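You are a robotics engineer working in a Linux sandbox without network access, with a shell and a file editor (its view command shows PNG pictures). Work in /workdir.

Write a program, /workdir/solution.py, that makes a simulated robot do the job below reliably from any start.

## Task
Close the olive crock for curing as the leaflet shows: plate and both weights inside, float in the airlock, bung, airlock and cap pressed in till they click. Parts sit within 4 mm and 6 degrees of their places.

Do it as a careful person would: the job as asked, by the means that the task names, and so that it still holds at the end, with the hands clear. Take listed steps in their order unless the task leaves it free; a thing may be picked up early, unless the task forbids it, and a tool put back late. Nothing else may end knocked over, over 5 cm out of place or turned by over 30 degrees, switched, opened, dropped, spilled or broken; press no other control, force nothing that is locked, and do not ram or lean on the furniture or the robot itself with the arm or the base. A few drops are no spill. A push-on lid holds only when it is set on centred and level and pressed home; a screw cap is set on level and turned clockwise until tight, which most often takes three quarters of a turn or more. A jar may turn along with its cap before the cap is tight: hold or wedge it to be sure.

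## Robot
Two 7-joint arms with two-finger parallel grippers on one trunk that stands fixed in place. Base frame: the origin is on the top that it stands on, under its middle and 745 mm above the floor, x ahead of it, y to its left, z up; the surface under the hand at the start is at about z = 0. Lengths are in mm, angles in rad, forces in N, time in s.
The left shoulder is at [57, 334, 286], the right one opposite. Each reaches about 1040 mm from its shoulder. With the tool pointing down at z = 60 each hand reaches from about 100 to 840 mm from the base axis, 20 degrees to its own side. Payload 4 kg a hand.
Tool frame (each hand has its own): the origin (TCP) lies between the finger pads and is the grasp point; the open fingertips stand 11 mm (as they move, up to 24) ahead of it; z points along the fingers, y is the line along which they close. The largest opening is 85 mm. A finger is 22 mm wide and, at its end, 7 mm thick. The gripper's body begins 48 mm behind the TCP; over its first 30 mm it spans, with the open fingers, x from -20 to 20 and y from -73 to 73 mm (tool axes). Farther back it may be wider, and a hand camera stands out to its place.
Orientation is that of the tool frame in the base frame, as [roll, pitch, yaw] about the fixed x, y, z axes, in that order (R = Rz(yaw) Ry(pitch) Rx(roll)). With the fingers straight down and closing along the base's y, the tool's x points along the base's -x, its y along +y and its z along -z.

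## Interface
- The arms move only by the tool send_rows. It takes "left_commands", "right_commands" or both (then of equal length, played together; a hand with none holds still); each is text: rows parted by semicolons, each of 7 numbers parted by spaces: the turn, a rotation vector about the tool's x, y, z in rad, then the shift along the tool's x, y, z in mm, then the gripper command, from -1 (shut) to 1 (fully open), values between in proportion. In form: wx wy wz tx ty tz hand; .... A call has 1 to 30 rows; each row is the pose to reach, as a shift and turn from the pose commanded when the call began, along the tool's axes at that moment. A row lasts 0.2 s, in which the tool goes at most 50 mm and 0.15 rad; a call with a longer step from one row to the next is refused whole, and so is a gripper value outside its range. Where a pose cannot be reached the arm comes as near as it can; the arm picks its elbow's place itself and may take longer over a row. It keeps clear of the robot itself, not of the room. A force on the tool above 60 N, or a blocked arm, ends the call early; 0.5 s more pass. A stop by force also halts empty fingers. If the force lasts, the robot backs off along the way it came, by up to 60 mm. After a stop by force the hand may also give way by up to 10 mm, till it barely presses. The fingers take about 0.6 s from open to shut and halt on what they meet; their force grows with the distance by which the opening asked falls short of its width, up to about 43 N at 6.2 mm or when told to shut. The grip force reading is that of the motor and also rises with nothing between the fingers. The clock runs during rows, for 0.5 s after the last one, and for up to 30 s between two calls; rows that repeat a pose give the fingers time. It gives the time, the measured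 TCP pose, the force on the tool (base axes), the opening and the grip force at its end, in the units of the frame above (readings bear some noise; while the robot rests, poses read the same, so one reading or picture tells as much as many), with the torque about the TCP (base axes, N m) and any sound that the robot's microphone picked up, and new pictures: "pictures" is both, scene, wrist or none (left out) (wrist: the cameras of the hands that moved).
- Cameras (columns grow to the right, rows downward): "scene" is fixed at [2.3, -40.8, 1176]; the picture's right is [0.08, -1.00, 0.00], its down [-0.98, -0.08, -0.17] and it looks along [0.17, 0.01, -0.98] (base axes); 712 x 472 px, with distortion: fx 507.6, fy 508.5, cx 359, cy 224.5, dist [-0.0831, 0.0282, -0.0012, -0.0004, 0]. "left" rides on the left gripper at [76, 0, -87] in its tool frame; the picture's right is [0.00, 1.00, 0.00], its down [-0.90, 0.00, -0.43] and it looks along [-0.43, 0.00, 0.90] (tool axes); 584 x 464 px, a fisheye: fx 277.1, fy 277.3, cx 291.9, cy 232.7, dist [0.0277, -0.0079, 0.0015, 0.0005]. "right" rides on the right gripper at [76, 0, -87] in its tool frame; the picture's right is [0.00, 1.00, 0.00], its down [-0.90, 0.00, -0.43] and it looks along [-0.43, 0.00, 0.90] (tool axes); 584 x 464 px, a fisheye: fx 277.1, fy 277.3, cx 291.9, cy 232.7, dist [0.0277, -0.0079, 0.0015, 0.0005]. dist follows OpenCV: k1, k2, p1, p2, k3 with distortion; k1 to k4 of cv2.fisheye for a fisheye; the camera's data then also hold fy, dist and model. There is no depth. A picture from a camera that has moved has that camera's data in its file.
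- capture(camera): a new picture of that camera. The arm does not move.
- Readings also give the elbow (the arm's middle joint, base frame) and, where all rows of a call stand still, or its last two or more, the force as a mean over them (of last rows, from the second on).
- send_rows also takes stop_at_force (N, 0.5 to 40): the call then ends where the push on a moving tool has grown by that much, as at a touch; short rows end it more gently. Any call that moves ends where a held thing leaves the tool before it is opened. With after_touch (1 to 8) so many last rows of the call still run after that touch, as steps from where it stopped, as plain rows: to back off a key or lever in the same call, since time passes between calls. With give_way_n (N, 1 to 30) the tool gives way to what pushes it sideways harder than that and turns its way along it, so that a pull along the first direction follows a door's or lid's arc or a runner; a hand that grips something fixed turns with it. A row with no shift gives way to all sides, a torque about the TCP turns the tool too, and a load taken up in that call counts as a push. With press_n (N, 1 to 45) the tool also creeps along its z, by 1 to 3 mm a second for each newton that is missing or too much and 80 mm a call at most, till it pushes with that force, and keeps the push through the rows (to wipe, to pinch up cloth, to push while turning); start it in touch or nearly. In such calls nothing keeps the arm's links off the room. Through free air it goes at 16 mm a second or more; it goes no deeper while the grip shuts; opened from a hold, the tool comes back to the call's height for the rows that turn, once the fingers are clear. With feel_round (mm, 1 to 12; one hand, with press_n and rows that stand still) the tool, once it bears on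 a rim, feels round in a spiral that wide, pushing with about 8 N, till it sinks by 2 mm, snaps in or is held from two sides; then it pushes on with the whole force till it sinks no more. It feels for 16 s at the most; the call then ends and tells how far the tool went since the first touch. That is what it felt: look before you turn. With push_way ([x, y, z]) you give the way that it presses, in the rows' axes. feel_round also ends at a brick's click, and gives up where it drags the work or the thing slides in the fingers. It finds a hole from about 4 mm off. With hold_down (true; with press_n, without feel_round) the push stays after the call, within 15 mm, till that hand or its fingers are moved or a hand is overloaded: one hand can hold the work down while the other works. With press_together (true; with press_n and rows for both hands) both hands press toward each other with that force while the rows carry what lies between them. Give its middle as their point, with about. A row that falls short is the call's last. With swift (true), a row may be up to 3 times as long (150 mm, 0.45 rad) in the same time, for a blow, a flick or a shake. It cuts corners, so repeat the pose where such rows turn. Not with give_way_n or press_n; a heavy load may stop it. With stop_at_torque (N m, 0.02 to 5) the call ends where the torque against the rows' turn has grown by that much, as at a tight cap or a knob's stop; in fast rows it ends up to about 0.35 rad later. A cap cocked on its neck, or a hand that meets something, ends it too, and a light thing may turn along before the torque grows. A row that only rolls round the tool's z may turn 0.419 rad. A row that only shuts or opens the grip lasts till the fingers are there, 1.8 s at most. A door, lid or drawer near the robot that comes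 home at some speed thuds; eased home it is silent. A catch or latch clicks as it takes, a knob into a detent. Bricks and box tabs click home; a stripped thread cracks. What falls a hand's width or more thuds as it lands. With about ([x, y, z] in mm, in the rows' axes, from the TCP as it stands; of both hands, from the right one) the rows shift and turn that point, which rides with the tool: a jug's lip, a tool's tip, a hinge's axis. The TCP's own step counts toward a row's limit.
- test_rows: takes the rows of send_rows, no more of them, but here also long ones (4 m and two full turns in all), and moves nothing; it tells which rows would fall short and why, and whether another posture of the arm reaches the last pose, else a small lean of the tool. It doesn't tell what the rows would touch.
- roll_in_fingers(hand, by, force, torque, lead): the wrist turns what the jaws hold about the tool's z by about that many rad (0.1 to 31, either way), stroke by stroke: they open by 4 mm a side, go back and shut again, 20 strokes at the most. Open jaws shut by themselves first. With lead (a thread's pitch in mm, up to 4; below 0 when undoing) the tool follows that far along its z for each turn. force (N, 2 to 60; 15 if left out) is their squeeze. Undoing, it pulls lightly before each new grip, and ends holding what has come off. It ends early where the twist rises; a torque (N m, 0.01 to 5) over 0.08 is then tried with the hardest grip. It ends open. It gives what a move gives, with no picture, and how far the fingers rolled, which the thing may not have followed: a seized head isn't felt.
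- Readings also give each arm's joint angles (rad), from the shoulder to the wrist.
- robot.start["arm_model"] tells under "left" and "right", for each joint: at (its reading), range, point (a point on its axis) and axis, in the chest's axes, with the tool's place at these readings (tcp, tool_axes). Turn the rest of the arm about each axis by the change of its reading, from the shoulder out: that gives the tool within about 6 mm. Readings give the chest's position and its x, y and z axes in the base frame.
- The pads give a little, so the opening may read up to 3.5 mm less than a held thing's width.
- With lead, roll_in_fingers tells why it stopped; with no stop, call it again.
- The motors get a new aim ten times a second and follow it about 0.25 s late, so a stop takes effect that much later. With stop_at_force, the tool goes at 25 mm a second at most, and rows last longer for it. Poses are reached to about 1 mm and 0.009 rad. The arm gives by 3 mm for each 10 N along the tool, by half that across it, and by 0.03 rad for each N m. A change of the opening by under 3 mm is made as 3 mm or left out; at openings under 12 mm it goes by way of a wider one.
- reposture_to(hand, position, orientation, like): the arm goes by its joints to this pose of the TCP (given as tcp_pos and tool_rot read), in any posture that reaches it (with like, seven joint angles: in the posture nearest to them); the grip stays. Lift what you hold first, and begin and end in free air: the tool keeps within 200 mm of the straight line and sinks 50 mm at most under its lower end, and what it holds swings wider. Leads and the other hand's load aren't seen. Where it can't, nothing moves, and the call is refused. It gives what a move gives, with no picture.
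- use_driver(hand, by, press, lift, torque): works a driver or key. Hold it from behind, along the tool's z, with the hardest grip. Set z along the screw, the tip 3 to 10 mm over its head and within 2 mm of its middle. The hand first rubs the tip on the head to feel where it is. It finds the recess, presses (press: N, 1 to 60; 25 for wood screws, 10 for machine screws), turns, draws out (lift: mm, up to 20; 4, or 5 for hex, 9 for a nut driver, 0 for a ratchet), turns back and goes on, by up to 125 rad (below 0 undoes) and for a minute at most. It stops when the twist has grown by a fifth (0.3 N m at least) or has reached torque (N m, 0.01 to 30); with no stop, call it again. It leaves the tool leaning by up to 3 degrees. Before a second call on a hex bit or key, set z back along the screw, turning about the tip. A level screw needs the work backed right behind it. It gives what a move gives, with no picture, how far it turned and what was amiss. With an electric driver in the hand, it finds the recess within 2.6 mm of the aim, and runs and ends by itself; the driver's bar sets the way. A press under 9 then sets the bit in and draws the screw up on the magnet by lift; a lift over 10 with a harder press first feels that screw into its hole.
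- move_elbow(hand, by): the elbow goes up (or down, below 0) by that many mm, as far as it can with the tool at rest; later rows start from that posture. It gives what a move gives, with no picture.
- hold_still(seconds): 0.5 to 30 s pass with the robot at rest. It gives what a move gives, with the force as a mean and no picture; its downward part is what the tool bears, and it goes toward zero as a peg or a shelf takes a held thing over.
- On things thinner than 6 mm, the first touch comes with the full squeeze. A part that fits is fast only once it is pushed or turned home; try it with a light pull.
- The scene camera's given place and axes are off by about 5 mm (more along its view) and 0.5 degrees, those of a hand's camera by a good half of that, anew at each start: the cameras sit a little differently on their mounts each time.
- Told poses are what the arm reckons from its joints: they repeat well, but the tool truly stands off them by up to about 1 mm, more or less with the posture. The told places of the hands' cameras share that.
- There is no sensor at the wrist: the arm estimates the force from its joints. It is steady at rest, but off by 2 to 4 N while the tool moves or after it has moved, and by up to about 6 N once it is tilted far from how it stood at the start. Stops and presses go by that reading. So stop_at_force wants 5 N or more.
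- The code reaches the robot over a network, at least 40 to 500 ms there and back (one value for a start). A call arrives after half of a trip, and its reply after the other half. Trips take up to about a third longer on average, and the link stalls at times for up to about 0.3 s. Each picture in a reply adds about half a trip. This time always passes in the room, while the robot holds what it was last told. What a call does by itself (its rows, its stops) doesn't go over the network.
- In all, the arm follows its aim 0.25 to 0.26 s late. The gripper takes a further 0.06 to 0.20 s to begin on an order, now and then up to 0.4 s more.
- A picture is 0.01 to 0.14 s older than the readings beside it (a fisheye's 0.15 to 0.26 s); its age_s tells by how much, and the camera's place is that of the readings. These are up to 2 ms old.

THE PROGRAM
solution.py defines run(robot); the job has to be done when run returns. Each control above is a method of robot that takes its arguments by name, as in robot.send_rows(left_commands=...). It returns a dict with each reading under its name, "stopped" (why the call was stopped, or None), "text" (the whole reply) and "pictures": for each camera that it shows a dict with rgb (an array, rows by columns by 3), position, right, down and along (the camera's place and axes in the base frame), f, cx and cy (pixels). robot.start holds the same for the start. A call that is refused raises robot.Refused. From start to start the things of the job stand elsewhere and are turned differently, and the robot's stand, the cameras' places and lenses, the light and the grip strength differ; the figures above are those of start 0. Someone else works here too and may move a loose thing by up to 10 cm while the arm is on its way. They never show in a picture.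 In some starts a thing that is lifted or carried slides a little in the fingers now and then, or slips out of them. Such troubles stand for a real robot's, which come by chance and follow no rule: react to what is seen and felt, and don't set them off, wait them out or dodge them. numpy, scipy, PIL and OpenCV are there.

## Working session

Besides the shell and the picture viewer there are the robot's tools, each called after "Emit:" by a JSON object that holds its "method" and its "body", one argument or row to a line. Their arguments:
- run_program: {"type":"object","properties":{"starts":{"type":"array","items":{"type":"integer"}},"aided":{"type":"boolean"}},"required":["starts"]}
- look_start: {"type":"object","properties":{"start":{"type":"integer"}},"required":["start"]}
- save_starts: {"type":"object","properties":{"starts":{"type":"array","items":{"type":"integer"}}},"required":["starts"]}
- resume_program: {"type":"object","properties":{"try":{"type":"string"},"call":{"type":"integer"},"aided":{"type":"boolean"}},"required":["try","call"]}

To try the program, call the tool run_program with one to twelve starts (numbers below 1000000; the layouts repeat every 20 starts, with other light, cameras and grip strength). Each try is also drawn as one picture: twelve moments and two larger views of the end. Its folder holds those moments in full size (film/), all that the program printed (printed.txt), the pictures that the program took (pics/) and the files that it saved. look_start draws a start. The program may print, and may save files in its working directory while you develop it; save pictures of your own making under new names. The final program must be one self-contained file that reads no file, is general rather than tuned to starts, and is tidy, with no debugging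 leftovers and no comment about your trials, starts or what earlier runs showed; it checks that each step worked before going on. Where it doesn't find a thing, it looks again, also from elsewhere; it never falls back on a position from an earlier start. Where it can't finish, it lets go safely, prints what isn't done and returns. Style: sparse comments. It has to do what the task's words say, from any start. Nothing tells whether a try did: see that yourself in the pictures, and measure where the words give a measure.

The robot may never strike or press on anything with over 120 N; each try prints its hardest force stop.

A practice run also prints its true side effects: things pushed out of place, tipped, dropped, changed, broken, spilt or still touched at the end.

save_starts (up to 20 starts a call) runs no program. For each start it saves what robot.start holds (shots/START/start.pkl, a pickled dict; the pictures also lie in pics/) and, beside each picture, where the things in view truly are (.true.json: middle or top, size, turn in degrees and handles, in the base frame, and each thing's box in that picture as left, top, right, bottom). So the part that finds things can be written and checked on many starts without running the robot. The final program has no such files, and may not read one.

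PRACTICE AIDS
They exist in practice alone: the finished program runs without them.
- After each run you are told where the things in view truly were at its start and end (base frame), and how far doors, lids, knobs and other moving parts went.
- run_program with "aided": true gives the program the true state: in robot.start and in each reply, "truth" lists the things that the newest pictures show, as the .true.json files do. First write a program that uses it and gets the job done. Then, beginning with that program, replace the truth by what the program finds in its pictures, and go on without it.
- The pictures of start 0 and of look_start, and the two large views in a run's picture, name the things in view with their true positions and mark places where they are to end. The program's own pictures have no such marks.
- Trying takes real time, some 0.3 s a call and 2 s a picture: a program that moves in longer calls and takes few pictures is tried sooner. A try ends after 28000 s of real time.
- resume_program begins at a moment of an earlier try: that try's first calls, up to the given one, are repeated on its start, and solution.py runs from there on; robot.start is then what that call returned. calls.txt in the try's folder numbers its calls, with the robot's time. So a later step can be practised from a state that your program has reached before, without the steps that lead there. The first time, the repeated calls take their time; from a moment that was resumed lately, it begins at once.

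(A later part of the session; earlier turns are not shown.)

```bash
cd /workdir; cat src/c_arm.py
```

```text
class Arm:
    def __init__(self, robot, side):
        self.robot, self.side = robot, side
        self.reading = robot.start
        self.model = robot.start['arm_model'][side]
        self.chest = np.array(robot.start['chest position'], float)
        self.shoulder = np.array(self.model['point'][0]) * FLAT + self.chest
        self.lens = self.pose.inverse() @ camera_of(robot.start['pictures'][side])
        self.mount = Pose([0, 0, 0])
        self.opening = 85.0
        self.load = self.taken = self.held = None
        self.clicked = False
        self.edge = abs(self.shoulder[1]) + 120  # the room is known to be free up to this y

    def read(self, key):
        return np.array(self.reading[f'{self.side}_{key}'], float)

    @property
    def pose(self):
        return Pose(self.read('tcp_pos'), Rotation.from_euler('xyz', self.read('tool_rot')).as_matrix())

    @property
    def gap(self):
        return float(self.read('finger_gap'))

    def holds(self, part):
        return max(part.width - 5, part.squeeze + 1.2) < self.gap < part.width + 3

    def look(self):
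        picture = self.robot.capture(camera=self.side)['pictures'][self.side]
        return View(picture, self.mount, camera_of(picture) @ self.lens.inverse(), self.gap)

    def bearing(self, point):
        return np.arctan2(point[1] - self.shoulder[1], point[0] - self.shoulder[0])

    def twist(self, pose):
        """The tool's yaw about the arm's plane; the last joint ends at 0 and at 2 pi."""
        return (pose.yaw - self.bearing(pose.p - 309 * pose.R[:, 2])) % (2 * np.pi)

    def forward(self, joints):
        frame, axes, points = Pose(self.chest), [], []
        for axis, point, angle in zip(self.model['axis'], self.model['point'], joints - self.model['at']):
            axes.append(frame.R @ axis)
            points.append(frame.place(point))
            R = turn(np.array(axis) * angle)
            frame = frame @ Pose(point - R @ point, R)
        return frame @ Pose(self.model['tcp'], np.array(self.model['tool_axes']).T), np.array(axes), np.array(points)

    def posture(self, pose):
        """Joint angles that reach the pose with the elbow up and room in every joint, or None."""
        wrist = pose.p - 309 * pose.R[:, 2]
        if not 250 < np.linalg.norm(wrist - self.shoulder) < 722:
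            return None
        sign, moving = -self.model['axis'][0][2], [0, 1, 3, 4, 5, 6]
        for elbow in (0, 0.6, -0.6):
            joints = np.array([-sign * self.bearing(wrist), 0.4, elbow, 1.7, 0, 1.0, sign * (np.pi - self.twist(pose))])
            for _ in range(20):
                tool, axes, points = self.forward(joints)
                error = np.r_[pose.p - tool.p, 200 * tool.R @ turn_between(tool.R, pose.R)]
                if np.linalg.norm(error) < 0.5:
                    room = np.minimum(*((np.array(self.model['range']) - joints[:, None]) * [-1, 1]).T)
                    free = np.all(room > [0.2, 0.2, 0.2, 0.03, 0.3, 0.1, 0.4 if elbow else 0.25])
                    if free and points[3, 1] < self.edge - 70:
                        return joints
                    break
                jacobian = np.c_[np.cross(axes, tool.p - points), 200 * axes][moving].T
                step = np.linalg.solve(jacobian.T @ jacobian + 20 * np.eye(6), jacobian.T @ error)
                joints[moving] += step * min(1, 0.4 / np.abs(step).max())
        return None

    def reaches(self, *poses):
        return all(self.posture(pose) is not None for pose in poses)

    def rows(self, poses):
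        base = self.pose.inverse()
        steps = [base @ pose for pose in poses]
        grip = np.clip(self.opening / 42.5 - 1, -1, 1)
        rows = [np.r_[turn_between(np.eye(3), step.R), step.p, grip] for step in steps]
        return {f'{self.side}_commands': '; '.join(' '.join(f'{v:.4f}' for v in row) for row in rows)}

    def send(self, poses, **options):
        self.reading = self.robot.send_rows(**self.rows(poses), pictures='none', **options)
        self.clicked |= 'snap' in self.reading['text']
        return self.reading['stopped']

    def follow(self, poses):
        """Goes through the poses, which are expected to lie in free air."""
        for first in range(0, len(poses), 20):
            stopped = self.send(poses[first:first + 20])
            if stopped:
                raise Trouble(f'the {self.side} arm was stopped: {stopped}')

    def line(self, goal, step):
        start = self.pose
        spin = turn_between(start.R, goal.R)
        count = int(max(np.linalg.norm(goal.p - start.p) / step, np.linalg.norm(spin) / 0.12)) + 1
        return [Pose(start.p + (goal.p - start.p) * s, start.R @ turn(spin * s))
                for s in np.linspace(0, 1, count + 1)[1:]]

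    def glide(self, goal, step=30):
        self.follow(self.line(goal, step))

    def settle(self, goal, within=0.35):
        for _ in range(4):
            self.follow(self.line(goal, 20) + [goal])
            if np.linalg.norm(self.pose.p - goal.p) < within:
                break

    def swing(self, goal):
        """A straight move whose turn keeps off the end of the last joint."""
        start = self.pose
        yaw = self.twist(goal) - self.twist(start) + wrap(
            self.bearing(goal.p - 309 * goal.R[:, 2]) - self.bearing(start.p - 309 * start.R[:, 2]))
        rest = turn_between(turn(yaw * UP) @ start.R, goal.R)
        count = int(max(np.linalg.norm(goal.p - start.p) / 32, (abs(yaw) + np.linalg.norm(rest)) / 0.11)) + 1
        self.follow([Pose(start.p + (goal.p - start.p) * s, turn(yaw * s * UP) @ start.R @ turn(rest * s))
                     for s in np.linspace(0, 1, count + 1)])

    def rise(self, z):
        if self.pose.p[2] < z - 1:
            self.glide(self.pose.at_height(z))

    def misses(self, goal):
        return np.linalg.norm(self.pose.p - goal.p) > 5 or np.linalg.norm(turn_between(self.pose.R, goal.R)) > 0.05

    def travel(self, goal, height):
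        """Goes to the goal by way of that height, moving by the joints and ending with the elbow up."""
        self.rise(height)
        over = goal.at_height(max(height, goal.p[2]))
        joints = self.posture(over)
        try:
            if joints is None:
                self.swing(over)
            else:
                self.reading = self.robot.reposture_to(
                    hand=self.side, position=over.p.tolist(), like=joints.tolist(),
                    orientation=Rotation.from_matrix(over.R).as_euler('xyz').tolist())
        except self.robot.Refused:
            self.swing(over)
        self.settle(goal, 3)
        if self.misses(goal):
            raise Trouble(f'the {self.side} arm fell short')

    def carry(self, goal):
        """Takes a load to the goal, in a level line if the arm can."""
        self.rise(goal.p[2])
        self.swing(goal)
        self.settle(goal, 2)
        if self.misses(goal):
            self.travel(goal, goal.p[2] + 60)

    def lower(self, depth, force):
        """Goes straight down until something pushes back; tells whether it did."""
        return bool(self.send(self.line(self.pose + -depth * UP, 4.5), stop_at_force=force))

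    def push(self, force, inward=0.0, **options):
        way = unit(-UP - inward * heading(self.bearing(self.pose.p)))
        self.send([self.pose] * 8, press_n=force, push_way=(self.pose.R.T @ way).tolist(), **options)

    def set_fingers(self, opening):
        self.opening = opening
        self.send([self.pose] * 2)
```

```bash
cd /workdir; cat src/d_job.py
```

```text
@dataclass(eq=False)
class Thing:
    part: Part
    pose: Pose
    quality: float = 1
    doubtful: bool = False  # it may have toppled and hasn't had a close look yet
    view: View = None       # the picture in which it was measured in its seat
    rest: Pose = None       # where it is to be laid down for a better grasp
    bumps: tuple = ()       # closing lines with which the fingers came down on something
    tries: int = 0          # how often the hand has gone for it
    balks: int = 0          # how often it has not gone in with this grasp

    @property
    def middle(self):
        return self.part.middle(self.pose)

    def overlaps(self, other):
        reach = max(28 if thing.part is WEIGHT else thing.part.radius for thing in (self, other))
        return np.linalg.norm((self.middle - other.middle)[:2]) < reach


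def hand_spheres(gap):
    side = [(0, s * (gap / 2 + 8), 0, 14) for s in (-1, 1)] + [(0, s * (gap / 4 + 34), -45, 20) for s in (-1, 1)]
    back = [(0, 0, -85, 42), (0, 0, -140, 48), (0, 0, -210, 50), (0, 0, -290, 52), (76, 0, -95, 28), (55, 0, -170, 45)]
    return np.array(side + back, float)


def grasp_of(part, R, hold, floors):
    """The tool with these axes, aimed at that height of the part, as deep as the floors (normal, level) allow."""
    depth = min((hold * up[2] - level - 11 * abs(up @ R[:, 0])) / -(up @ R[:, 2]) for up, level in floors)
    return Pose(hold * UP + (min(depth, 14) - fingertip(part.width)) * R[:, 2], R)


YAWS = np.radians(np.arange(0, 360, 15))
STEEP = np.radians(57)
STATIONS = ((300, 290, np.pi), (230, 220, 2.0), (380, 300, np.pi), (230, 220, -2.0), (300, 40, np.pi))
STEPS = (((PLATE, CROCK), (WEIGHT, PLATE), (WEIGHT, PLATE)),
         ((LID, CROCK), (BUNG, LID), (AIRLOCK, BUNG), (FLOAT, AIRLOCK), (CAP, AIRLOCK)))
ATTEMPTS = 12


class Job:
    def __init__(self, robot):
        self.arms = Arm(robot, 'left'), Arm(robot, 'right')
        self.troubles = Trouble, robot.Refused
        self.loose, self.fitted, self.dismissed = [], [], []
        self.stations = cycle(STATIONS)
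        self.spare = None   # a free, flat spot
        self.fallen = None  # what has slipped out over the crock

    @property
    def top(self):
        return max([CROCK.height] + [thing.part.seat + thing.part.height for thing in self.fitted])

    @property
    def clear(self):
        return self.top + 100

    def park(self, arm):
        side = np.sign(arm.shoulder[1])
        aside = max([310] + [280 + side * thing.pose.p[1] for thing in self.fitted[:1]])
        arm.travel(Pose([270, side * aside, 370], tool_axes(np.pi)), self.clear)

    def look_at(self, arm, point, height, twist, back=55):
        R = tool_axes(arm.bearing(point) + twist)
        goal = Pose(point * FLAT + height * UP - back * R[:, 0], R)
        arm.rise(height)
        arm.swing(goal)
        arm.settle(goal, 3)
        return arm.look()

    def known(self, part):
        return next((thing for thing in self.loose if thing.part is part), None)

    def dismiss(self, thing):
        self.loose.remove(thing)
        self.dismissed.append(thing)

    def scan(self, view, parts, centre, reach):
        """Adds the best matches to the loose things: none that overlap, and no more than the job has."""
        things = list(self.loose)
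        for part in parts:
            tilts = part.tilts if self.fitted else (0,)
            things += [Thing(part, pose, quality, len(tilts) > 1) for tilt in tilts
                       for quality, pose in find(view, part, rest_poses(part, view.camera.p, tilt), centre, reach)
                       if quality > (part.quality if pose.p[0] < 520 else 0.75) and pose.p[0] > -15
                       and all(pose.apart(Pose(arm.shoulder)) > 55 + part.radius for arm in self.arms)]
        self.loose = []
        for thing in sorted(things, key=lambda thing: 0.3 * sum(map(thing.overlaps, self.dismissed)) - thing.quality):
            others = self.loose + self.fitted
            if sum(other.part is thing.part for other in others) < thing.part.count and not any(map(thing.overlaps, others)):
                self.loose.append(thing)
                self.arms[0].edge = max(self.arms[0].edge, thing.pose.p[1] + 150)

    def survey(self, arm, parts, x, aside, yaw):
        y = aside * np.sign(arm.shoulder[1])
        arm.travel(Pose([x, y, 360], tool_axes(yaw)), self.clear)
        self.scan(arm.look(), parts, [300, y], 380)

    def salvage(self, arm):
        """Looks from three sides whether what has slipped out lies on the crock or in it."""
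        part, at = self.fallen.part, self.fitted[0].pose.p
        views = [self.look_at(arm, at, self.top + 110, twist) for twist in (1.6, 3.1, 4.7)]
        for view, thing in product(views, self.fitted):
            if thing.part is part:
                view.hide(part, thing.pose)
        if part.topples:
            groups = [[pose + 118 * UP for pose in rest_poses(part, at, tilt)] for tilt in part.tilts]
            groups.append([upright(at + part.seat * UP)])
        else:
            tips = [0 * UP] + [angle * heading(yaw) for angle in (0.22, 0.45, 0.68) for yaw in YAWS[::3]]
            groups = [[Pose(at + level * UP, turn(tip + yaw * UP) @ self.fallen.pose.R) for tip in tips
                       for yaw in ((0, -0.15, 0.15) if part.period else (0,))] for level in range(part.seat, 125, 13)]
        pose = identify(views, part, groups, at, 80, (min(part.seat, 120) - 7, self.top + 10))
        if credible(views, part, pose):
            self.loose.insert(0, Thing(part, pose))
        else:
            self.fallen = None

    def seek(self, arm, part):
        if self.known(part) and self.known(part).tries > 2:
            self.dismiss(self.known(part))
        if self.fallen and not any(map(self.fitted[0].overlaps, self.loose)):
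            self.salvage(arm)
        for _ in STATIONS:
            if not self.known(part):
                self.survey(arm, [part], *next(self.stations))
        if not self.known(part):
            raise Trouble(f'the {part.name} is not to be seen')
        return self.known(part)

    def lose(self, view, thing):
        self.dismiss(thing)
        self.scan(view, [thing.part], thing.middle, 130)
        raise Trouble(f'the {thing.part.name} is not where it was')

    def confirm(self, view, thing, reach):
        """Updates the thing's pose; if it has gone, looks for it nearby."""
        pose = relocate(view, thing.part, thing.pose, reach) or fit(thing.part, [view], thing.pose, (1, 1, 1, 0, 0, 0))
        if view.agreement(thing.part, pose) < CREDIBLE:
            self.lose(view, thing)
        thing.pose = pose

    def calibrate(self, arm, part):
        """Finds how the camera sits on its mount from four views of a large part."""
        thing, views, seeds = self.seek(arm, part), [], []
        for height, twist, back in ((250, 1.57, 65), (130, 1.57, 0), (130, 4.71, 0), (250, 4.71, 65)):
            views.append(self.look_at(arm, thing.pose.p, height, twist, back))
            guesses = [relocate(views[-1], part, thing.pose + rise * UP, 25, 4) for rise in (-7, 0, 7)]
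            if not any(guesses):
                self.lose(views[-1], thing)
            seeds.append(max(filter(None, guesses), key=lambda pose: views[-1].agreement(part, pose)))
        guess = Pose(np.mean([seed.p for seed in seeds], 0) * FLAT + part.stands * UP, seeds[1].R)
        pose = fit(part, views, guess, (5, 5, 0, 0, 0, 0.1 * bool(part.period)),
                   mount_spread=(3, 3, 4, 0.006, 0.006, 0.006), reaches=(3, 4, 3, 2, 2), seeds=seeds)
        if min(view.agreement(part, pose) for view in views) < 0.6:
            thing.pose = seeds[-1].at_height(part.stands)
            raise Trouble(f'the views of the {part.name} disagree')
        arm.mount, thing.pose, self.spare = views[0].mount, pose, pose.p

    def follow_crock(self, arm, base):
        """Measures a fitted thing from high above; the crock and all that is in it have moved along with it."""
        view = self.look_at(arm, base.pose.p, self.top + 130, np.clip(arm.twist(arm.pose), 1.4, 4.9))
        if arm.load:
            view.hide(arm.load.part, view.tool @ arm.held)
        pose = relocate(view, base.part, base.pose, 25, 0) or relocate(view, base.part, base.pose, 120, 0, 0.5)
        if pose is None:
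            raise Trouble(f'the {base.part.name} is not to be seen')
        move = pose @ base.pose.inverse()
        for thing in self.fitted:
            thing.pose, thing.view = move @ thing.pose, view

    def clearance(self, tool, gap, target):
        """The hand's distance from the table, the robot, the other things, the leaflet and the room at the left."""
        spheres = hand_spheres(gap)
        centres = tool.place(spheres[:, :3])
        posts = [(*arm.shoulder[:2], 62, 350) for arm in self.arms] + [(20, 0, 58, 120)]
        posts += [(*thing.middle[:2], thing.part.radius, thing.middle[2] + thing.part.height / 2)
                  for thing in self.loose + self.fitted
                  if not thing.overlaps(target) and (thing.part is not target.part or target in self.loose)]
        x, y, radius, top = np.array(posts).T
        aside = np.hypot(centres[:, :1] - x, centres[:, 1:2] - y) - radius
        room = np.hypot(np.maximum(aside, 0), np.maximum(centres[:, 2:] - top, 0)).min(1)
        walls = np.min([centres[:, 2] - 5, (centres - [500, 0, 0]) @ unit(np.array([-1, 0, 0.7])), self.arms[0].edge - centres[:, 1]], 0)
        return min((room - spheres[:, 3]).min(), (walls - spheres[:, 3])[2:].min())

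    def examine(self, arm, thing):
        """Finds out how a disturbed thing lies, from close views of its ends."""
        views, way = [], -heading(arm.bearing(thing.middle))
        arm.opening = 85
        for _ in range(3):
            lying = thing.part.swivels(thing.pose)
            axis = unit(thing.pose.R[:, 2] * FLAT) if lying else np.cross(way, UP)
            way = axis if axis @ way < 0 else -axis
            tools = [Pose(thing.middle, tool_axes(yaw, lean)) @ Pose([0, 0, -60])
                     for yaw in YAWS for lean in np.arange(-0.7, 0.71, 0.1)]
            slope = 0.45 if lying and views else 1
            tools.sort(key=lambda tool: -unit(tool.place(arm.lens.p) - thing.middle) @ (way + slope * UP))
            tool = next((tool for tool in tools if self.clearance(tool, 85, thing) > 15 and arm.reaches(tool)), None)
            if tool:
                arm.travel(tool, self.clear)
                views.append(arm.look())
                groups = [rest_poses(thing.part, thing.middle, tilt) for tilt in thing.part.tilts]
                thing.pose = identify(views, thing.part, groups, thing.middle, 20, (-3, 10)) or thing.pose
        if not credible(views, thing.part, thing.pose):
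            self.dismiss(thing)
            raise Trouble(f'the {thing.part.name} is not where it seemed to be')
        thing.doubtful = False

    def grasps(self, arm, thing, laying=False):
        """The tool's poses in the part's frame that are within reach, the most upright and free first.
        They suit the way to its seat or, with laying, putting it down on its side."""
        part, up, options = thing.part, thing.pose.R[2], []
        below = lambda up: (up, part.lowest(up) + 2.5)
        along = 0 if part.period else np.arctan2(up[1], up[0])
        for yaw in (along, along + np.pi) if part.swivels(thing.pose) else YAWS:
            for lean in np.radians(np.arange(-180, 180, 4)):
                R = tool_axes(yaw, lean)
                later = -unit(R[:, 2] * FLAT) if laying else UP
                tilt = np.arccos(np.clip(min(-up @ R[:, 2], -later @ R[:, 2]), -1, 1))
                if tilt > STEEP:
                    continue
                grasp = (grasp_of(part, R, part.waist, [below(up), below(later)]) if laying else
                         grasp_of(part, R, part.hold, [below(up), (UP, part.floor)]))
                tool = thing.pose @ grasp
                room = self.clearance(tool, part.width + part.play, thing)
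                if room > 2 or up[2] > 0.9:
                    cost = 10 * tilt + 0.6 * max(0, 20 - room) + 0.3 * abs(abs(arm.twist(tool) - np.pi) - 1.4)
                    cost += 0.02 * max(0, tool.place(arm.lens.p)[0] - 440)
                    options.append((cost + sum(5 * (line @ tool.R[:, 1]) ** 2 for line in thing.bumps), grasp))
        return (grasp for _, grasp in sorted(options, key=lambda option: option[0])
                if arm.reaches(thing.pose @ grasp, thing.pose @ grasp + 100 * UP))

    def admits(self, arm, part, goal, grasp):
        tool = goal @ grasp
        return self.clearance(tool, part.width + part.play, Thing(part, goal)) > 5 and arm.reaches(tool, tool + 60 * UP)

    def plan(self, arm, thing, seats):
        """Chooses a grasp. Where none lets a toppled part go to its seat, it gets a place to be laid down first."""
        part, thing.rest = thing.part, None
        direct = lambda thing: next((grasp for grasp in self.grasps(arm, thing)
                                     if any(self.admits(arm, part, seat, grasp) for seat in seats)), None)
        grasp = direct(thing)
        if grasp:
            return grasp
        places = [rest_pose(part, self.spare + shift * heading(yaw), 90, yaw) for shift in (0, -35, 35) for yaw in YAWS]
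        places = [(place, direct(Thing(part, place))) for place in places if 90 in part.tilts]
        places = sorted(((place, grasp) for place, grasp in places if grasp),
                        key=lambda item: -self.clearance(item[0] @ item[1], part.width + part.play, Thing(part, item[0])))
        for grasp in self.grasps(arm, thing, True):
            for place, _ in places:
                thing.rest = place @ upright([0, 0, 0], -np.arctan2(grasp.R[1, 2], grasp.R[0, 2]))
                if self.admits(arm, part, thing.rest, grasp):
                    return grasp
        self.dismiss(thing)
        raise Trouble(f'the {part.name} is out of reach')

    def fetch(self, arm, thing, grasp):
        part, views = thing.part, []
        thing.tries += 1
        arm.opening = part.width + part.play
        arm.travel(thing.pose @ grasp + 100 * UP, self.clear)
        views.append(arm.look())
        self.confirm(views[0], thing, 25)
        for height, depth in ((90, 55), (35, 35)):
            expected = thing.pose
            arm.settle(expected @ grasp + height * UP, 1)
            blocked = arm.lower(depth, 10) and arm.pose.p[2] > (expected @ grasp).p[2] + height - depth + 2
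            views.append(arm.look())
            self.confirm(views[-1], thing, 12)
            if np.linalg.norm(np.cross(thing.pose.p - expected.p, unit(thing.middle - views[-1].camera.p))) > 4:
                raise Trouble(f'the {part.name} has shifted')
            if blocked:
                thing.bumps += (arm.pose.R[:, 1],)
                raise Trouble(f'the fingers did not get round the {part.name}')
            thing.pose = fit(part, views[-2:], thing.pose, (2, 2, 2, 0, 0, 0.05 * part.swivels(thing.pose)))
        arm.settle(thing.pose @ grasp, 0.6)
        arm.set_fingers(part.squeeze)
        if not arm.holds(part):
            raise Trouble(f'the fingers missed the {part.name}')
        self.loose.remove(thing)
        arm.load, self.fallen = thing, None
        arm.taken = arm.held = Pose((arm.pose.inverse() @ thing.pose).p * [1, 0, 1], grasp.R.T)
        arm.glide(arm.pose + 30 * UP, 10)

    def track(self, arm):
        """Looks how the load sits in the fingers now."""
        view, part = arm.look(), arm.load.part
        if not arm.holds(part):
            raise Trouble(f'the {part.name} has slipped out')
        merit = lambda held: view.agreement(part, view.tool @ held) - 0.1 * (np.linalg.norm(held.p - arm.held.p) > 2)
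        refine = lambda held: view.tool.inverse() @ fit(part, [view], view.tool @ held, (0.4, 0.5, 2, 0, 0, 0), view.tool.R)
        slid = max((arm.taken + [0, 0, slide] for slide in range(-12, 22)), key=merit)
        held = max(refine(arm.held), refine(slid), key=merit)
        if merit(held) > 0.35:
            arm.held = held
        view.hide(part, view.tool @ arm.held)
        return view

    def sight(self, part, goal, held):
        """Where the camera sees the seat past the load."""
        tool = goal.at_height(self.top + 30) @ held.inverse()
        camera = tool.place([76, 0, -87])
        angle = np.radians(-8 if part in (PLATE, LID) else 5)
        ray = tool.R @ [-np.sin(angle), 0, np.cos(angle)]
        return tool + (goal.p - camera - ray * (self.top - camera[2]) / ray[2]) * FLAT

    def seats(self, arm, part, base):
        """The poses in which the part counts as fitted."""
        centre = base.pose.at_height(part.seat)
        if part is WEIGHT:
            seats = [centre @ upright([0, 0, 0], yaw) @ Pose([0, 32, 0]) for yaw in (0, np.pi)]
            return [seat for seat in seats if not any(t.part is WEIGHT and t.pose.apart(seat) < 20 for t in self.fitted)]
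        yaws = (np.pi / 2, -np.pi / 2) if part is PLATE else YAWS
        return [upright(centre.p, arm.bearing(centre.p) + yaw) for yaw in yaws]

    def aim(self, arm, base):
        """Carries the load to just over its seat; gives the seat."""
        part, grasp = arm.load.part, arm.held.inverse()
        options = [seat for seat in self.seats(arm, part, base) if self.clearance(seat @ grasp, 85, base) > 5
                   and arm.reaches(seat @ grasp, self.sight(part, seat, arm.held))]
        if not options:
            raise Trouble(f'the seat of the {part.name} is out of reach')
        goal = min(options, key=lambda seat: abs(arm.twist(seat @ grasp) - np.clip(arm.twist(arm.pose), 1.4, 4.9)))
        sight = self.sight(part, goal, arm.held)
        arm.carry(sight)
        view, before = self.track(arm), base.pose
        for thing in self.fitted:
            if thing.part is WEIGHT and base.part is PLATE:
                view.hide(WEIGHT, thing.pose)
        seen = relocate(view, base.part, before, 20, 0, 0)
        if seen and seen.apart(before) < 4:
            base.pose = fit(base.part, [base.view, view], before, (2, 2, 0, 0, 0, 0))
        else:
            self.follow_crock(arm, base)
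            if base.pose.apart(before) > 4:
                raise Trouble('the crock has moved')
            arm.carry(sight)
        goal = base.pose @ before.inverse() @ goal
        arm.glide((goal @ arm.held.inverse()).at_height(sight.p[2]), 20)
        for _ in range(2):
            arm.settle(goal.at_height(self.top + 9) @ arm.held.inverse(), 1)
            held = arm.held
            self.track(arm)
            if np.linalg.norm(arm.held.p - held.p) < 1.5:
                break
        arm.settle(goal.at_height(self.top + 3) @ arm.held.inverse())
        return goal

    def insert(self, arm, goal):
        """Lowers the load into its seat; tells whether it went in."""
        part = arm.load.part
        offset = lambda: (arm.pose @ arm.held).p - goal.p
        if part is FLOAT:   # the fingers don't fit into the airlock, so the float sinks the rest of the way
            return not arm.lower(part.seat + offset()[2] + part.floor - self.top - 1.5, 7)
        arm.lower(offset()[2] + 10, 7)
        if abs(offset()[2]) > 3.5:
            self.track(arm)
        if offset()[2] > 3.5 and part is not WEIGHT:
            arm.push(10, feel_round=3)
            self.track(arm)
        if part is LID and offset()[2] < 3.5:
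            arm.settle(arm.pose + -offset() * FLAT, 0.5)
        return offset()[2] < 3.5

    def release(self, arm):
        part = arm.load.part
        arm.set_fingers(part.width + part.play)
        arm.load = None
        arm.glide(arm.pose + 40 * UP, 12)

    def press(self, arm, part, goal):
        arm.opening = part.tips
        top = part.seat + part.height
        arm.settle(Pose(goal.p * FLAT + (top + 10 + fingertip(part.tips)) * UP, tool_axes(arm.pose.yaw)), 0.6)
        arm.lower(14, 6)
        for force in (15, 25, 35, 45):
            if not arm.clicked:
                arm.push(force, 0.2)    # the loaded arm yields outward, which would drag the lid along
        for _ in range(4):
            if not arm.clicked and arm.read('contact_force')[2] < 53:
                arm.send(arm.line(arm.pose + -2.5 * UP, 1.3))
        for _ in range(2):
            arm.send(arm.line(arm.pose + 20 * UP, 10))

    def inspect(self, arm, part, goal):
        """Looks at the part in its seat, if need be from two sides; one that sits badly counts as loose again."""
        twist, seen = arm.twist(arm.pose), None
        for twist in (twist, twist + 1.5 * np.sign(np.pi - twist)):
            view = self.look_at(arm, self.fitted[0].pose.p, max(self.top, part.seat + part.height) + 80, twist)
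            pose = relocate(view, part, goal, 15, 0)
            if pose and pose.apart(goal) < 3 and abs(wrap(pose.yaw - goal.yaw)) < 0.07:
                return Thing(part, pose, view=view)
            seen = pose or seen
        if arm.clicked or seen and part is FLOAT:   # held by its seat, so it is the lid that has slid a little
            return Thing(part, seen or goal, view=view)
        if seen:
            self.loose.insert(0, Thing(part, seen))
        raise Trouble(f'the {part.name} is not in its place')

    def place(self, arm, part, base):
        if arm.load is None:
            thing = self.seek(arm, part)
            if part is FLOAT and thing.pose.apart(base.pose) < 6:   # it has dropped into its seat
                self.loose.remove(thing)
                self.fitted.append(thing)
                self.fallen = None
                return
            if thing.doubtful:
                self.examine(arm, thing)
            self.fetch(arm, thing, self.plan(arm, thing, self.seats(arm, part, base)))
        if arm.load.rest or arm.load.balks > 1:
            self.set_down(arm, arm.load.rest or arm.load.pose)
            raise Trouble(f'the {part.name} had to be put down for a better grasp')
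        goal = self.aim(arm, base)
        arm.clicked = False
        if not self.insert(arm, goal):
            arm.load.balks += 1
            raise Trouble(f'the {part.name} did not go in')
        self.release(arm)
        for _ in range(3):
            if part.tips:
                self.press(arm, part, goal)
            thing = self.inspect(arm, part, goal)
            if arm.clicked or not part.tips:
                self.fitted.append(thing)
                return
        self.loose.insert(0, thing)
        raise Trouble(f'the {part.name} did not click')

    def recover(self, arm):
        if arm.load and not arm.holds(arm.load.part):
            if arm.pose.apart(self.fitted[0].pose) < 170:
                self.fallen = Thing(arm.load.part, arm.pose @ arm.held)
            arm.load = None
        if arm.load is None and arm.opening < arm.gap + 3:
            arm.set_fingers(min(arm.gap + 15, 85))
        arm.rise(self.clear)

    def persist(self, arm, step, *arguments):
        for attempt in range(ATTEMPTS):
            try:
                if attempt:
                    self.recover(arm)
                return step(arm, *arguments)
            except self.troubles as trouble:
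                print(trouble)
        raise Trouble('too many attempts')

    def set_down(self, arm, rest):
        tool = rest @ arm.held.inverse()
        arm.carry(tool.at_height(max(160, arm.pose.p[2])))
        arm.settle(tool + 20 * UP, 1)
        arm.lower(30, 6)
        part, pose = arm.load.part, arm.pose @ arm.held
        if arm.load.balks and part in (FLOAT, CAP) and part.swivels(pose):   # lying, their two ends look much alike
            pose = swivelled(part, pose, np.pi)
        self.loose.insert(0, Thing(part, pose))
        self.release(arm)

    def withdraw(self, arm):
        self.recover(arm)
        if arm.load:
            self.set_down(arm, arm.load.pose)
        self.park(arm)

    def assemble(self):
        station = next(self.stations)
        for arm in reversed(self.arms):
            self.persist(arm, self.survey, (OPEN_CROCK, LID, PLATE, WEIGHT, CAP, FLOAT, AIRLOCK, BUNG), *station)
        found = self.persist(self.arms[0], self.seek, OPEN_CROCK)
        self.loose.remove(found)
        self.fitted.append(Thing(CROCK, found.pose.at_height(0)))
        for steps in STEPS:
            first = self.known(steps[0][0])
            arm, other = self.arms if first is None or first.pose.p[1] > 0 else self.arms[::-1]
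            self.persist(other, self.park)
            self.persist(arm, self.calibrate, steps[0][0])
            self.persist(arm, self.follow_crock, self.fitted[0])
            for part, base in steps:
                self.persist(arm, self.place, part, next(thing for thing in self.fitted if thing.part is base))


def run(robot):
    job = Job(robot)
    try:
        job.assemble()
    except Trouble:
        parts = [part.name for steps in STEPS for part, _ in steps]
        print('Not fitted:', ', '.join(parts[len(job.fitted[1:]):]))
    for arm in job.arms:
        with suppress(Trouble):
            job.persist(arm, job.withdraw)
```

```bash
cd /workdir; cat src/b_view.py src/b_find.py; cat src/z_dev.py; cat dev/brief.sh dev/ed.py
```

```text
def sample(image, pixels):
    pixels = pixels.astype(np.float32)
    return cv2.remap(image, pixels[..., 0], pixels[..., 1], cv2.INTER_LINEAR, borderMode=cv2.BORDER_REPLICATE)


def rim(points, eye):
    """Those points of a convex piece that form its outline as seen from the eye, in order."""
    rays = points - eye
    along = unit(rays.mean(0))
    across = unit(np.cross(along, np.eye(3)[np.abs(along).argmin()]))
    flat = rays @ np.c_[across, np.cross(along, across)] / (rays @ along)[:, None]
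    return points[cv2.convexHull(1000 * flat.astype(np.float32), returnPoints=False)[:, 0]]


def walk(corners, step):
    """Evenly spaced points round a closed line, with the way that it runs at each."""
    closed = np.vstack([corners, corners[:1]])
    run = np.r_[0, np.cumsum(np.linalg.norm(np.diff(closed, axis=0), axis=1))]
    at = np.arange(step / 2, run[-1], step)
    point = lambda s: np.stack([np.interp(s % run[-1], run, column) for column in closed.T], 1)
    return point(at), unit(point(at + 0.5) - point(at - 0.5))


def camera_of(picture):
    return Pose(picture['position'], np.c_[picture['right'], picture['down'], picture['along']])


class View:
    """A hand camera's picture; hidden marks what the hand covers."""

    def __init__(self, picture, mount, tool, gap):
        self.lens, self.mount, self.tool = picture, mount, tool
        self.told = camera_of(picture)
        rgb = cv2.GaussianBlur(picture['rgb'].astype(np.float32) / 255, (0, 0), 0.7)
        self.lab, self.hsv = cv2.cvtColor(rgb, cv2.COLOR_RGB2Lab), cv2.cvtColor(rgb, cv2.COLOR_RGB2HSV)
        self.hidden = np.ones(rgb.shape[:2], np.uint8)
        cv2.circle(self.hidden, (int(picture['cx']), int(picture['cy'])), int(picture['f']), 0, -1)
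        cv2.rectangle(self.hidden, (0, 0), rgb.shape[1::-1], 1, 7)
        tip = fingertip(gap)
        for side in (-1, 1):
            joints = [(11, gap / 2, gap / 2 + 8, tip), (11, gap / 2, gap / 2 + 14, tip - 22),
                      (14, gap / 2, gap / 2 + 22, tip - 42), (20, 0.4 * gap, gap / 2 + 30, tip - 52), (22, 0, 76, -64)]
            for pair in zip(joints, joints[1:]):
                self.cover(self.hidden, tool.place([(x, side * y, z) for wide, *span, z in pair
                                                    for x in (-wide, wide) for y in span]))
        self.cover(self.hidden, tool.place(slab(76, 150, -48, -70) * [0.6, 1, 1]))

    @property
    def camera(self):
        return self.told @ self.mount

    def project(self, points):
        x, y, z = np.moveaxis(self.camera.inverse().place(points), -1, 0)
        aside = np.hypot(x, y) + 1e-9
        angle = np.minimum(np.arctan2(aside, z), 1.6)
        scale = angle * np.polyval([*self.lens['dist'][::-1], 1], angle ** 2) / aside
        return np.stack([x * scale * self.lens['f'] + self.lens['cx'], y * scale * self.lens['fy'] + self.lens['cy']], -1)

    def cover(self, mask, points):
        line = np.round(self.project(walk(rim(points, self.camera.p), 4)[0])).astype(np.int32)
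        cv2.fillPoly(mask, [line], 1)
        cv2.polylines(mask, [line], True, 1, 4)

    def hide(self, part, pose):
        for points, _ in part.pieces:
            self.cover(self.hidden, pose.place(points))

    def outline(self, part, pose, masked=True):
        """The part's visible edge points, the ways that its edges run there, and their shades."""
        eye = pose.inverse().place(self.camera.p)
        hidden, found = self.hidden * masked, []
        for piece, shade in sorted(part.pieces, key=lambda piece: abs(piece[0][:, 2].mean() - eye[2])):
            points, ways = walk(rim(piece, eye), max(np.linalg.norm(eye) / 130, part.radius / 30))
            free = sample(hidden, self.project(pose.place(points))[None])[0] == 0
            found.append(np.c_[points, ways, np.full(len(points), shade)][free])
            if np.ptp(piece[:, 2]):
                self.cover(hidden, pose.place(piece))
        found = np.vstack(found)
        return found[:, :3], found[:, 3:6], found[:, 6]

    def edges(self, part, pose, reach):
        """For each edge point of the part: the nearby edge in the picture, and how sharp it is."""
        points, ways, shades = self.outline(part, pose)
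        pixels, steps = self.project(pose.place(points)), np.arange(-reach - 1, reach + 1.1, 0.5)
        normals = unit(self.project(pose.place(points + 0.5 * ways)) - pixels)[:, ::-1] * [1, -1]
        if not len(points):
            return points, normals, pixels, shades
        strip = pixels[:, None] + steps[:, None] * normals[:, None]
        colours = sum(sample(self.lab, strip + side * normals[:, None, ::-1] * [1, -1]) for side in (-1.2, 0, 1.2)) / 3
        change, steps = colours[:, :-2] - colours[:, 2:], steps[1:-1]
        sharp = np.linalg.norm(change, axis=2) * (change[..., 0] * shades[:, None] >= 0)
        peaks = sharp[:, 1:-1] * (sharp[:, 1:-1] >= np.maximum(sharp[:, :-2], sharp[:, 2:]))
        best = 1 + np.argmax(peaks * np.exp(-(steps[1:-1] / reach) ** 2), axis=1)
        before, at, after = (sharp[np.arange(len(best)), best + k] for k in (-1, 0, 1))
        offset = steps[best] + np.clip(0.25 * (after - before) / np.maximum(2 * at - before - after, 1e-6), -0.25, 0.25)
        return points, normals, pixels + offset[:, None] * normals, at * (at >= np.maximum(before, after))

    def matches(self, part, pose):
        """Which points of the part's visible outline lie on an edge of the picture."""
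        points, _, targets, sharp = self.edges(part, pose, 4)
        return (np.linalg.norm(self.project(pose.place(points)) - targets, axis=1) < 1) & (sharp > 1)

    def agreement(self, part, pose):
        matches = self.matches(part, pose)
        return matches.sum() / (len(matches) + 5)


def fit(part, views, guess, spread, axes=np.eye(3), mount_spread=(0,) * 6, reaches=(5, 3, 2, 2), seeds=None):
    """Moves the part's model, and the camera's mount if it is free, till the outlines lie on the pictures' edges."""
    spread = np.r_[spread, mount_spread].astype(float)
    basis = np.diag(spread)[spread > 0]
    x = np.zeros(len(basis))

    def moved(x):
        step = x @ basis
        for view in views if any(mount_spread) else ():
            view.mount = Pose(step[6:9], turn(step[9:]))
        return Pose(guess.p + axes @ step[:3], turn(axes @ step[3:6]) @ guess.R)

    def misses(x):
        pose = moved(x)
        return np.concatenate([np.sum((view.project(pose.place(points)) - targets) * normals, 1)
                               for view, (points, normals, targets, _) in zip(views, edges)])

    for reach in reaches:
        edges = [view.edges(part, pose, reach) for view, pose in zip(views, seeds or [moved(x)] * len(views))]
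        seeds = None
        trust = np.concatenate([sharp ** 2 / (sharp ** 2 + 4) * 150 / (len(sharp) + 20) for *_, sharp in edges])
        miss = misses(x)
        slope = np.stack([(misses(x + 0.01 * axis) - miss) / 0.01 for axis in np.eye(len(x))], 1)
        step = np.zeros(len(x))
        for width in (10 * reach, reach, reach / 2, reach / 4, reach / 4):
            weight = trust / (1 + ((miss + slope @ step) / width) ** 2) ** 2
            step = -np.linalg.solve(slope.T * weight @ slope + np.eye(len(x)), slope.T * weight @ miss + x)
        x += step
    return moved(x)


CREDIBLE = 0.42


def vote(view, part, poses, centre, reach):
    """Slides each pose's outline over the level square round the centre; gives the best places with their scores."""
    eye = view.camera.p
    outlines = [view.outline(part, pose, False)[:2] for pose in poses]
    level = np.median(poses[0].place(outlines[0][0])[:, 2])
    flat = lambda points: (eye + (points - eye) * ((level - eye[2]) / (points[:, 2] - eye[2]))[:, None])[:, :2]
    cell = max(np.linalg.norm(eye - poses[0].p) / 330, (reach + part.radius) / 260)
    middle = part.middle(poses[0])[:2]
    size = int(max(np.abs(flat(pose.place(o[0])) - middle).max() for o, pose in zip(outlines, poses)) / cell) + 3
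    steps = cell * np.arange(-int(reach / cell) - size, int(reach / cell) + size + 1)
    ground = np.stack([*np.meshgrid(centre[0] + steps, centre[1] + steps), np.full((len(steps),) * 2, level)], -1)
    pixels = view.project(ground)
    seen = sample(view.hidden, pixels) == 0
    dx, dy = (cv2.Sobel(sample(view.lab, pixels), cv2.CV_32F, k, 1 - k, scale=1 / 8) for k in (1, 0))
    grain = ((dx + 1j * dy) ** 2).sum(2) / ((dx ** 2 + dy ** 2).sum(2) + 3) * seen
    tinted = (part.tinted(sample(view.hsv, pixels)) & seen).astype(np.float32)
    slide = lambda image, kernel: cv2.filter2D(np.float32(image), -1, np.float32(kernel))[size:-size, size:-size]
    scores = []
    for (points, ways), pose in zip(outlines, poses):
        spots = flat(pose.place(points))
        ways = unit(flat(pose.place(points + ways)) - spots)
        spots = np.round((spots - middle) / cell).astype(np.int32) + size
        edge, face = np.zeros((2 * size + 1,) * 2, complex), np.zeros((2 * size + 1,) * 2, np.uint8)
        np.add.at(edge, (spots[:, 1], spots[:, 0]), -(ways @ [1, 1j]) ** 2 / len(spots))
        cv2.fillConvexPoly(face, cv2.convexHull(spots), 1)
        shown = np.maximum(slide(seen, face / face.sum()), 0.4)
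        scores.append((slide(grain.real, edge.real) + slide(grain.imag, edge.imag)) / shown
                      * np.clip(slide(tinted, face / face.sum()) / shown / 0.4, 0, 1))
    best, which = np.max(scores, 0), np.argmax(scores, 0)
    peaks = np.argwhere((best == cv2.dilate(best, np.ones((size | 1,) * 2))) & (best > 0.12))
    found = [(best[i, j], poses[which[i, j]] + [*(ground[i + size, j + size, :2] - middle), 0]) for i, j in peaks]
    return sorted(found, key=lambda item: -item[0])


def find(view, part, poses, centre, reach, rise=3):
    """The part's poses near the centre that the picture bears out, with their qualities, the best first."""
    found = []
    for score, rough in vote(view, part, poses, centre, reach)[:4 if reach > 30 else 2]:
        if reach > 30 and score > 0.25:
            there = [pose + (part.middle(rough) - part.middle(pose)) for pose in poses]
            score, rough = (vote(view, part, there, part.middle(rough), 8) + [(score, rough)])[0]
        pose = fit(part, [view], rough, (3, 3, rise, 0, 0, 0.1 * part.swivels(rough)))
        found.append(((view.agreement(part, pose) + score) / 2, pose))
    return sorted((item for item in found if item[0] > CREDIBLE), key=lambda item: -item[0])


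def rest_pose(part, at, tilt, yaw):
    """The part at rest with its middle over that point, tipped toward heading(yaw)."""
    R = turn([0, np.radians(tilt), 0])
    level = 3 - part.lowest(R[2]) if tilt else part.stands
    return upright(at * FLAT, yaw) @ Pose([-R[0, 2] * part.height / 2, 0, level], R)


def rest_poses(part, at, tilt):
    yaws = np.arange(0, 2 * np.pi, 0.2) if tilt % 180 else np.arange(0, part.period or 0.1, 0.13)
    return [rest_pose(part, at, tilt, yaw) for yaw in yaws]


def swivelled(part, pose, yaw):
    return upright(part.middle(pose), yaw) @ (pose + -part.middle(pose))


def relocate(view, part, pose, reach, rise=2.5, swivel=0.1):
    """The part's pose near where it is expected, or None."""
    swivel *= part.swivels(pose)
    found = find(view, part, [swivelled(part, pose, yaw) for yaw in {-swivel, 0, swivel}], part.middle(pose), reach, rise)
    return found[0][1] if found else None


def identify(views, part, groups, at, reach, levels):
    """The pose that explains the pictures best, or None: like one of the groups' poses, near that point,
    and with its underside between these levels."""
    poses = [pose for view in views for group in groups for _, pose in find(view, part, group, at, reach)[:1]]
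    poses += [swivelled(part, pose, np.pi) for pose in poses if part.topples and part.swivels(pose)]
    rock = 0 if part.topples else 0.2
    poses = [fit(part, views, pose, (3, 3, 2, rock, rock, 0.1 * part.swivels(pose)), reaches=(5, 5, 3, 2, 2))
             for pose in poses]
    poses = [pose for pose in poses if levels[0] < pose.p[2] + part.lowest(pose.R[2]) < levels[1]]
    return max(poses, key=lambda pose: sum(np.sum(view.matches(part, pose) - 0.35) for view in views), default=None)


def credible(views, part, pose):
    return bool(views and pose) and np.median([view.agreement(part, pose) for view in views]) > CREDIBLE


import inspect as _inspect, json as _json, sys as _sys, traceback as _tb
_LOG, _T = [], {'truth': None}
_NAME = {'crock': 'olive crock', 'plate': 'pressing plate', 'weight': 'half-moon weight', 'lid': 'crock lid', 'bung': 'rubber bung', 'airlock': 'airlock body', 'float': 'airlock float', 'cap': 'airlock cap'}


def _true(part, near):
    ts = [t for t in _T['truth'] or [] if t['name'] == _NAME[part.name]]
    if not ts:
        return ''
    mid = near.place([0, 2.6 * (part is WEIGHT), part.height / 2])
    t = min(ts, key=lambda t: np.linalg.norm(np.array(t['centre']) - mid))
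    d = mid - [*t['centre'][:2], sum(t['foot_top_z']) / 2]
    return f"err={d.round(1).tolist()}" + (f" yaw={np.degrees(wrap((near.yaw - np.radians(t['yaw'])) * 2) / 2):.1f}" if part.period else '') + (f" TILT={t['tilt']}" if t['tilt'] > 1 else '')


def _look(self):
    reply = self.robot.capture(camera=self.side)
    picture = reply['pictures'][self.side]
    view = View(picture, self.mount, camera_of(picture) @ self.lens.inverse(), self.gap)
    stack = [f for f in _inspect.stack()[1:8] if not f.function.startswith('_')]
    part = next((f.frame.f_locals['part'].name for f in stack if 'part' in f.frame.f_locals), '')
    tag = '<'.join([f.function for f in stack if f.function != 'look_at'][:2])
    _T['truth'] = reply.get('truth')
    _LOG.append(dict(tag=tag + ' ' + part, side=self.side, p=view.tool.p.tolist(), R=view.tool.R.tolist(), gap=self.gap, truth=reply.get('truth'), clock=self.reading['clock'],
                     mount=[self.mount.p.tolist(), self.mount.R.tolist()], held=self.load and [self.held.p.tolist(), self.held.R.tolist()]))
    _json.dump(_LOG, open('log.json', 'w'))
    view.number = len(_LOG) - 1
    return view


def _wrap(owner, name, after):
    inner = getattr(owner, name) if owner else globals()[name]

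    def _outer(*a, **k):
        result = inner(*a, **k)
        after(result, *a, **k)
        return result
    setattr(owner, name, _outer) if owner else globals().__setitem__(name, _outer)


def _sent(stopped, arm, poses, **o):
    odd = [l[:140] for l in arm.reading['text'].split('\n') if not l.startswith(('clock', 'left_', 'right_', 'chest')) and 'joints allow' not in l]
    o.pop('push_way', None)
    if odd or o:
        print(f"  {arm.reading['clock']:6.1f} {arm.side} {o or ''} p={arm.pose.p.round(1).tolist()} F={arm.read('contact_force').tolist()} gap={arm.gap}", odd or '')


Arm.look = _look
_wrap(Arm, 'send', _sent)
_wrap(None, 'find', lambda r, view, part, poses, centre, reach, rise=3: (r or reach < 200 and reach != 20 or poses[0].p[2] > 50) and print(f"   find #{view.number} {part.name} t{np.degrees(poses[0].tilt):.0f} r{reach}:", '; '.join(f"{q:.2f} {p.p.round(1).tolist()} {_true(part, p)}" for q, p in r)))
_wrap(Job, 'calibrate', lambda r, job, arm, part: print('  mount', arm.side, arm.mount.p.round(2), np.degrees(turn_between(np.eye(3), arm.mount.R)).round(2)))
_wrap(Job, 'plan', lambda g, job, arm, thing, goals: print(f"{arm.reading['clock']:6.1f} PLAN {thing.part.name} at {thing.pose.p.round().tolist()} tilt {np.degrees(thing.pose.tilt):.0f} lean {np.degrees(np.arctan2(g.R[2, 0], -g.R[2, 2])):.0f} relay {thing.rest is not None} twist {arm.twist(thing.pose @ g):.2f} room {job.clearance(thing.pose @ g, thing.part.width + thing.part.play, thing):.0f}"))
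_wrap(Job, 'fetch', lambda r, job, arm, thing, grasp: print(f"   held {arm.held.p.round(1).tolist()} gap {arm.gap} from {arm.load.pose.p.round(1).tolist()} {_true(thing.part, arm.load.pose)}"))
_wrap(Job, 'track', lambda v, job, arm: print(f"   track #{v.number} {arm.held.p.round(1).tolist()} foot-seat {(arm.pose @ arm.held).p[2] - arm.load.part.seat:.1f} gap {arm.gap} {_true(arm.load.part, v.tool @ arm.held)}"))
_wrap(Job, 'inspect', lambda r, job, arm, part, goal: print(f"{arm.reading['clock']:6.1f} DONE {part.name} off {(r.pose.p - goal.p).round(1).tolist()}"))
_wrap(Job, 'insert', lambda r, job, arm, goal: print(f"   inserted {r} off {((arm.pose @ arm.held).p - goal.p).round(1).tolist()} foot-seat {(arm.pose @ arm.held).p[2] - arm.load.part.seat:.1f}"))
_wrap(None, 'identify', lambda r, views, part, *a: print('  identify', len(views), r and f"tilt {np.degrees(r.tilt):.0f} yaw {np.degrees(r.yaw):.0f} {[round(float(v.agreement(part, r)), 2) for v in views]} {r.p.round().tolist()} {_true(part, r)}" or [(t['centre'], t['tilt']) for t in _T['truth'] or [] if t['name'] == _NAME[part.name]]))
_run = run


def run(robot):
    _sys.stdout = open('out.txt', 'w', buffering=1)
    try:
        _run(robot)
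    except (Exception, SystemExit):
        _tb.print_exc(file=_sys.stdout)
    _sys.stdout = _sys.__stdout__
    print(''.join(l for l in open('out.txt') if not l.startswith(' ') and not l[:4].strip().replace('.', '').isdigit())[-500:])
#!/bin/sh
grep -v "find #" $1/out.txt | grep -v "stop_at_force': 10}.*gap=[0-9.]* $" | grep -v "press_n': [0-9]*}.*gap=[0-9.]* $" | sed 's/\["stopped in row.*force on the tool changed.*/TOUCH/' | cut -c1-${2:-170}
def sub(f,*pairs):
    f='/workdir/src/'+f; s=open(f).read()
    for a,b in zip(pairs[::2],pairs[1::2]):
        assert s.count(a)==1,(f,a,s.count(a))
        s=s.replace(a,b)
    open(f,'w').write(s)
def between(f,a,b,new):
    f='/workdir/src/'+f; s=open(f).read(); i=s.index(a); j=s.index(b,i) if b else len(s)
    open(f,'w').write(s[:i]+new+s[j:])
```

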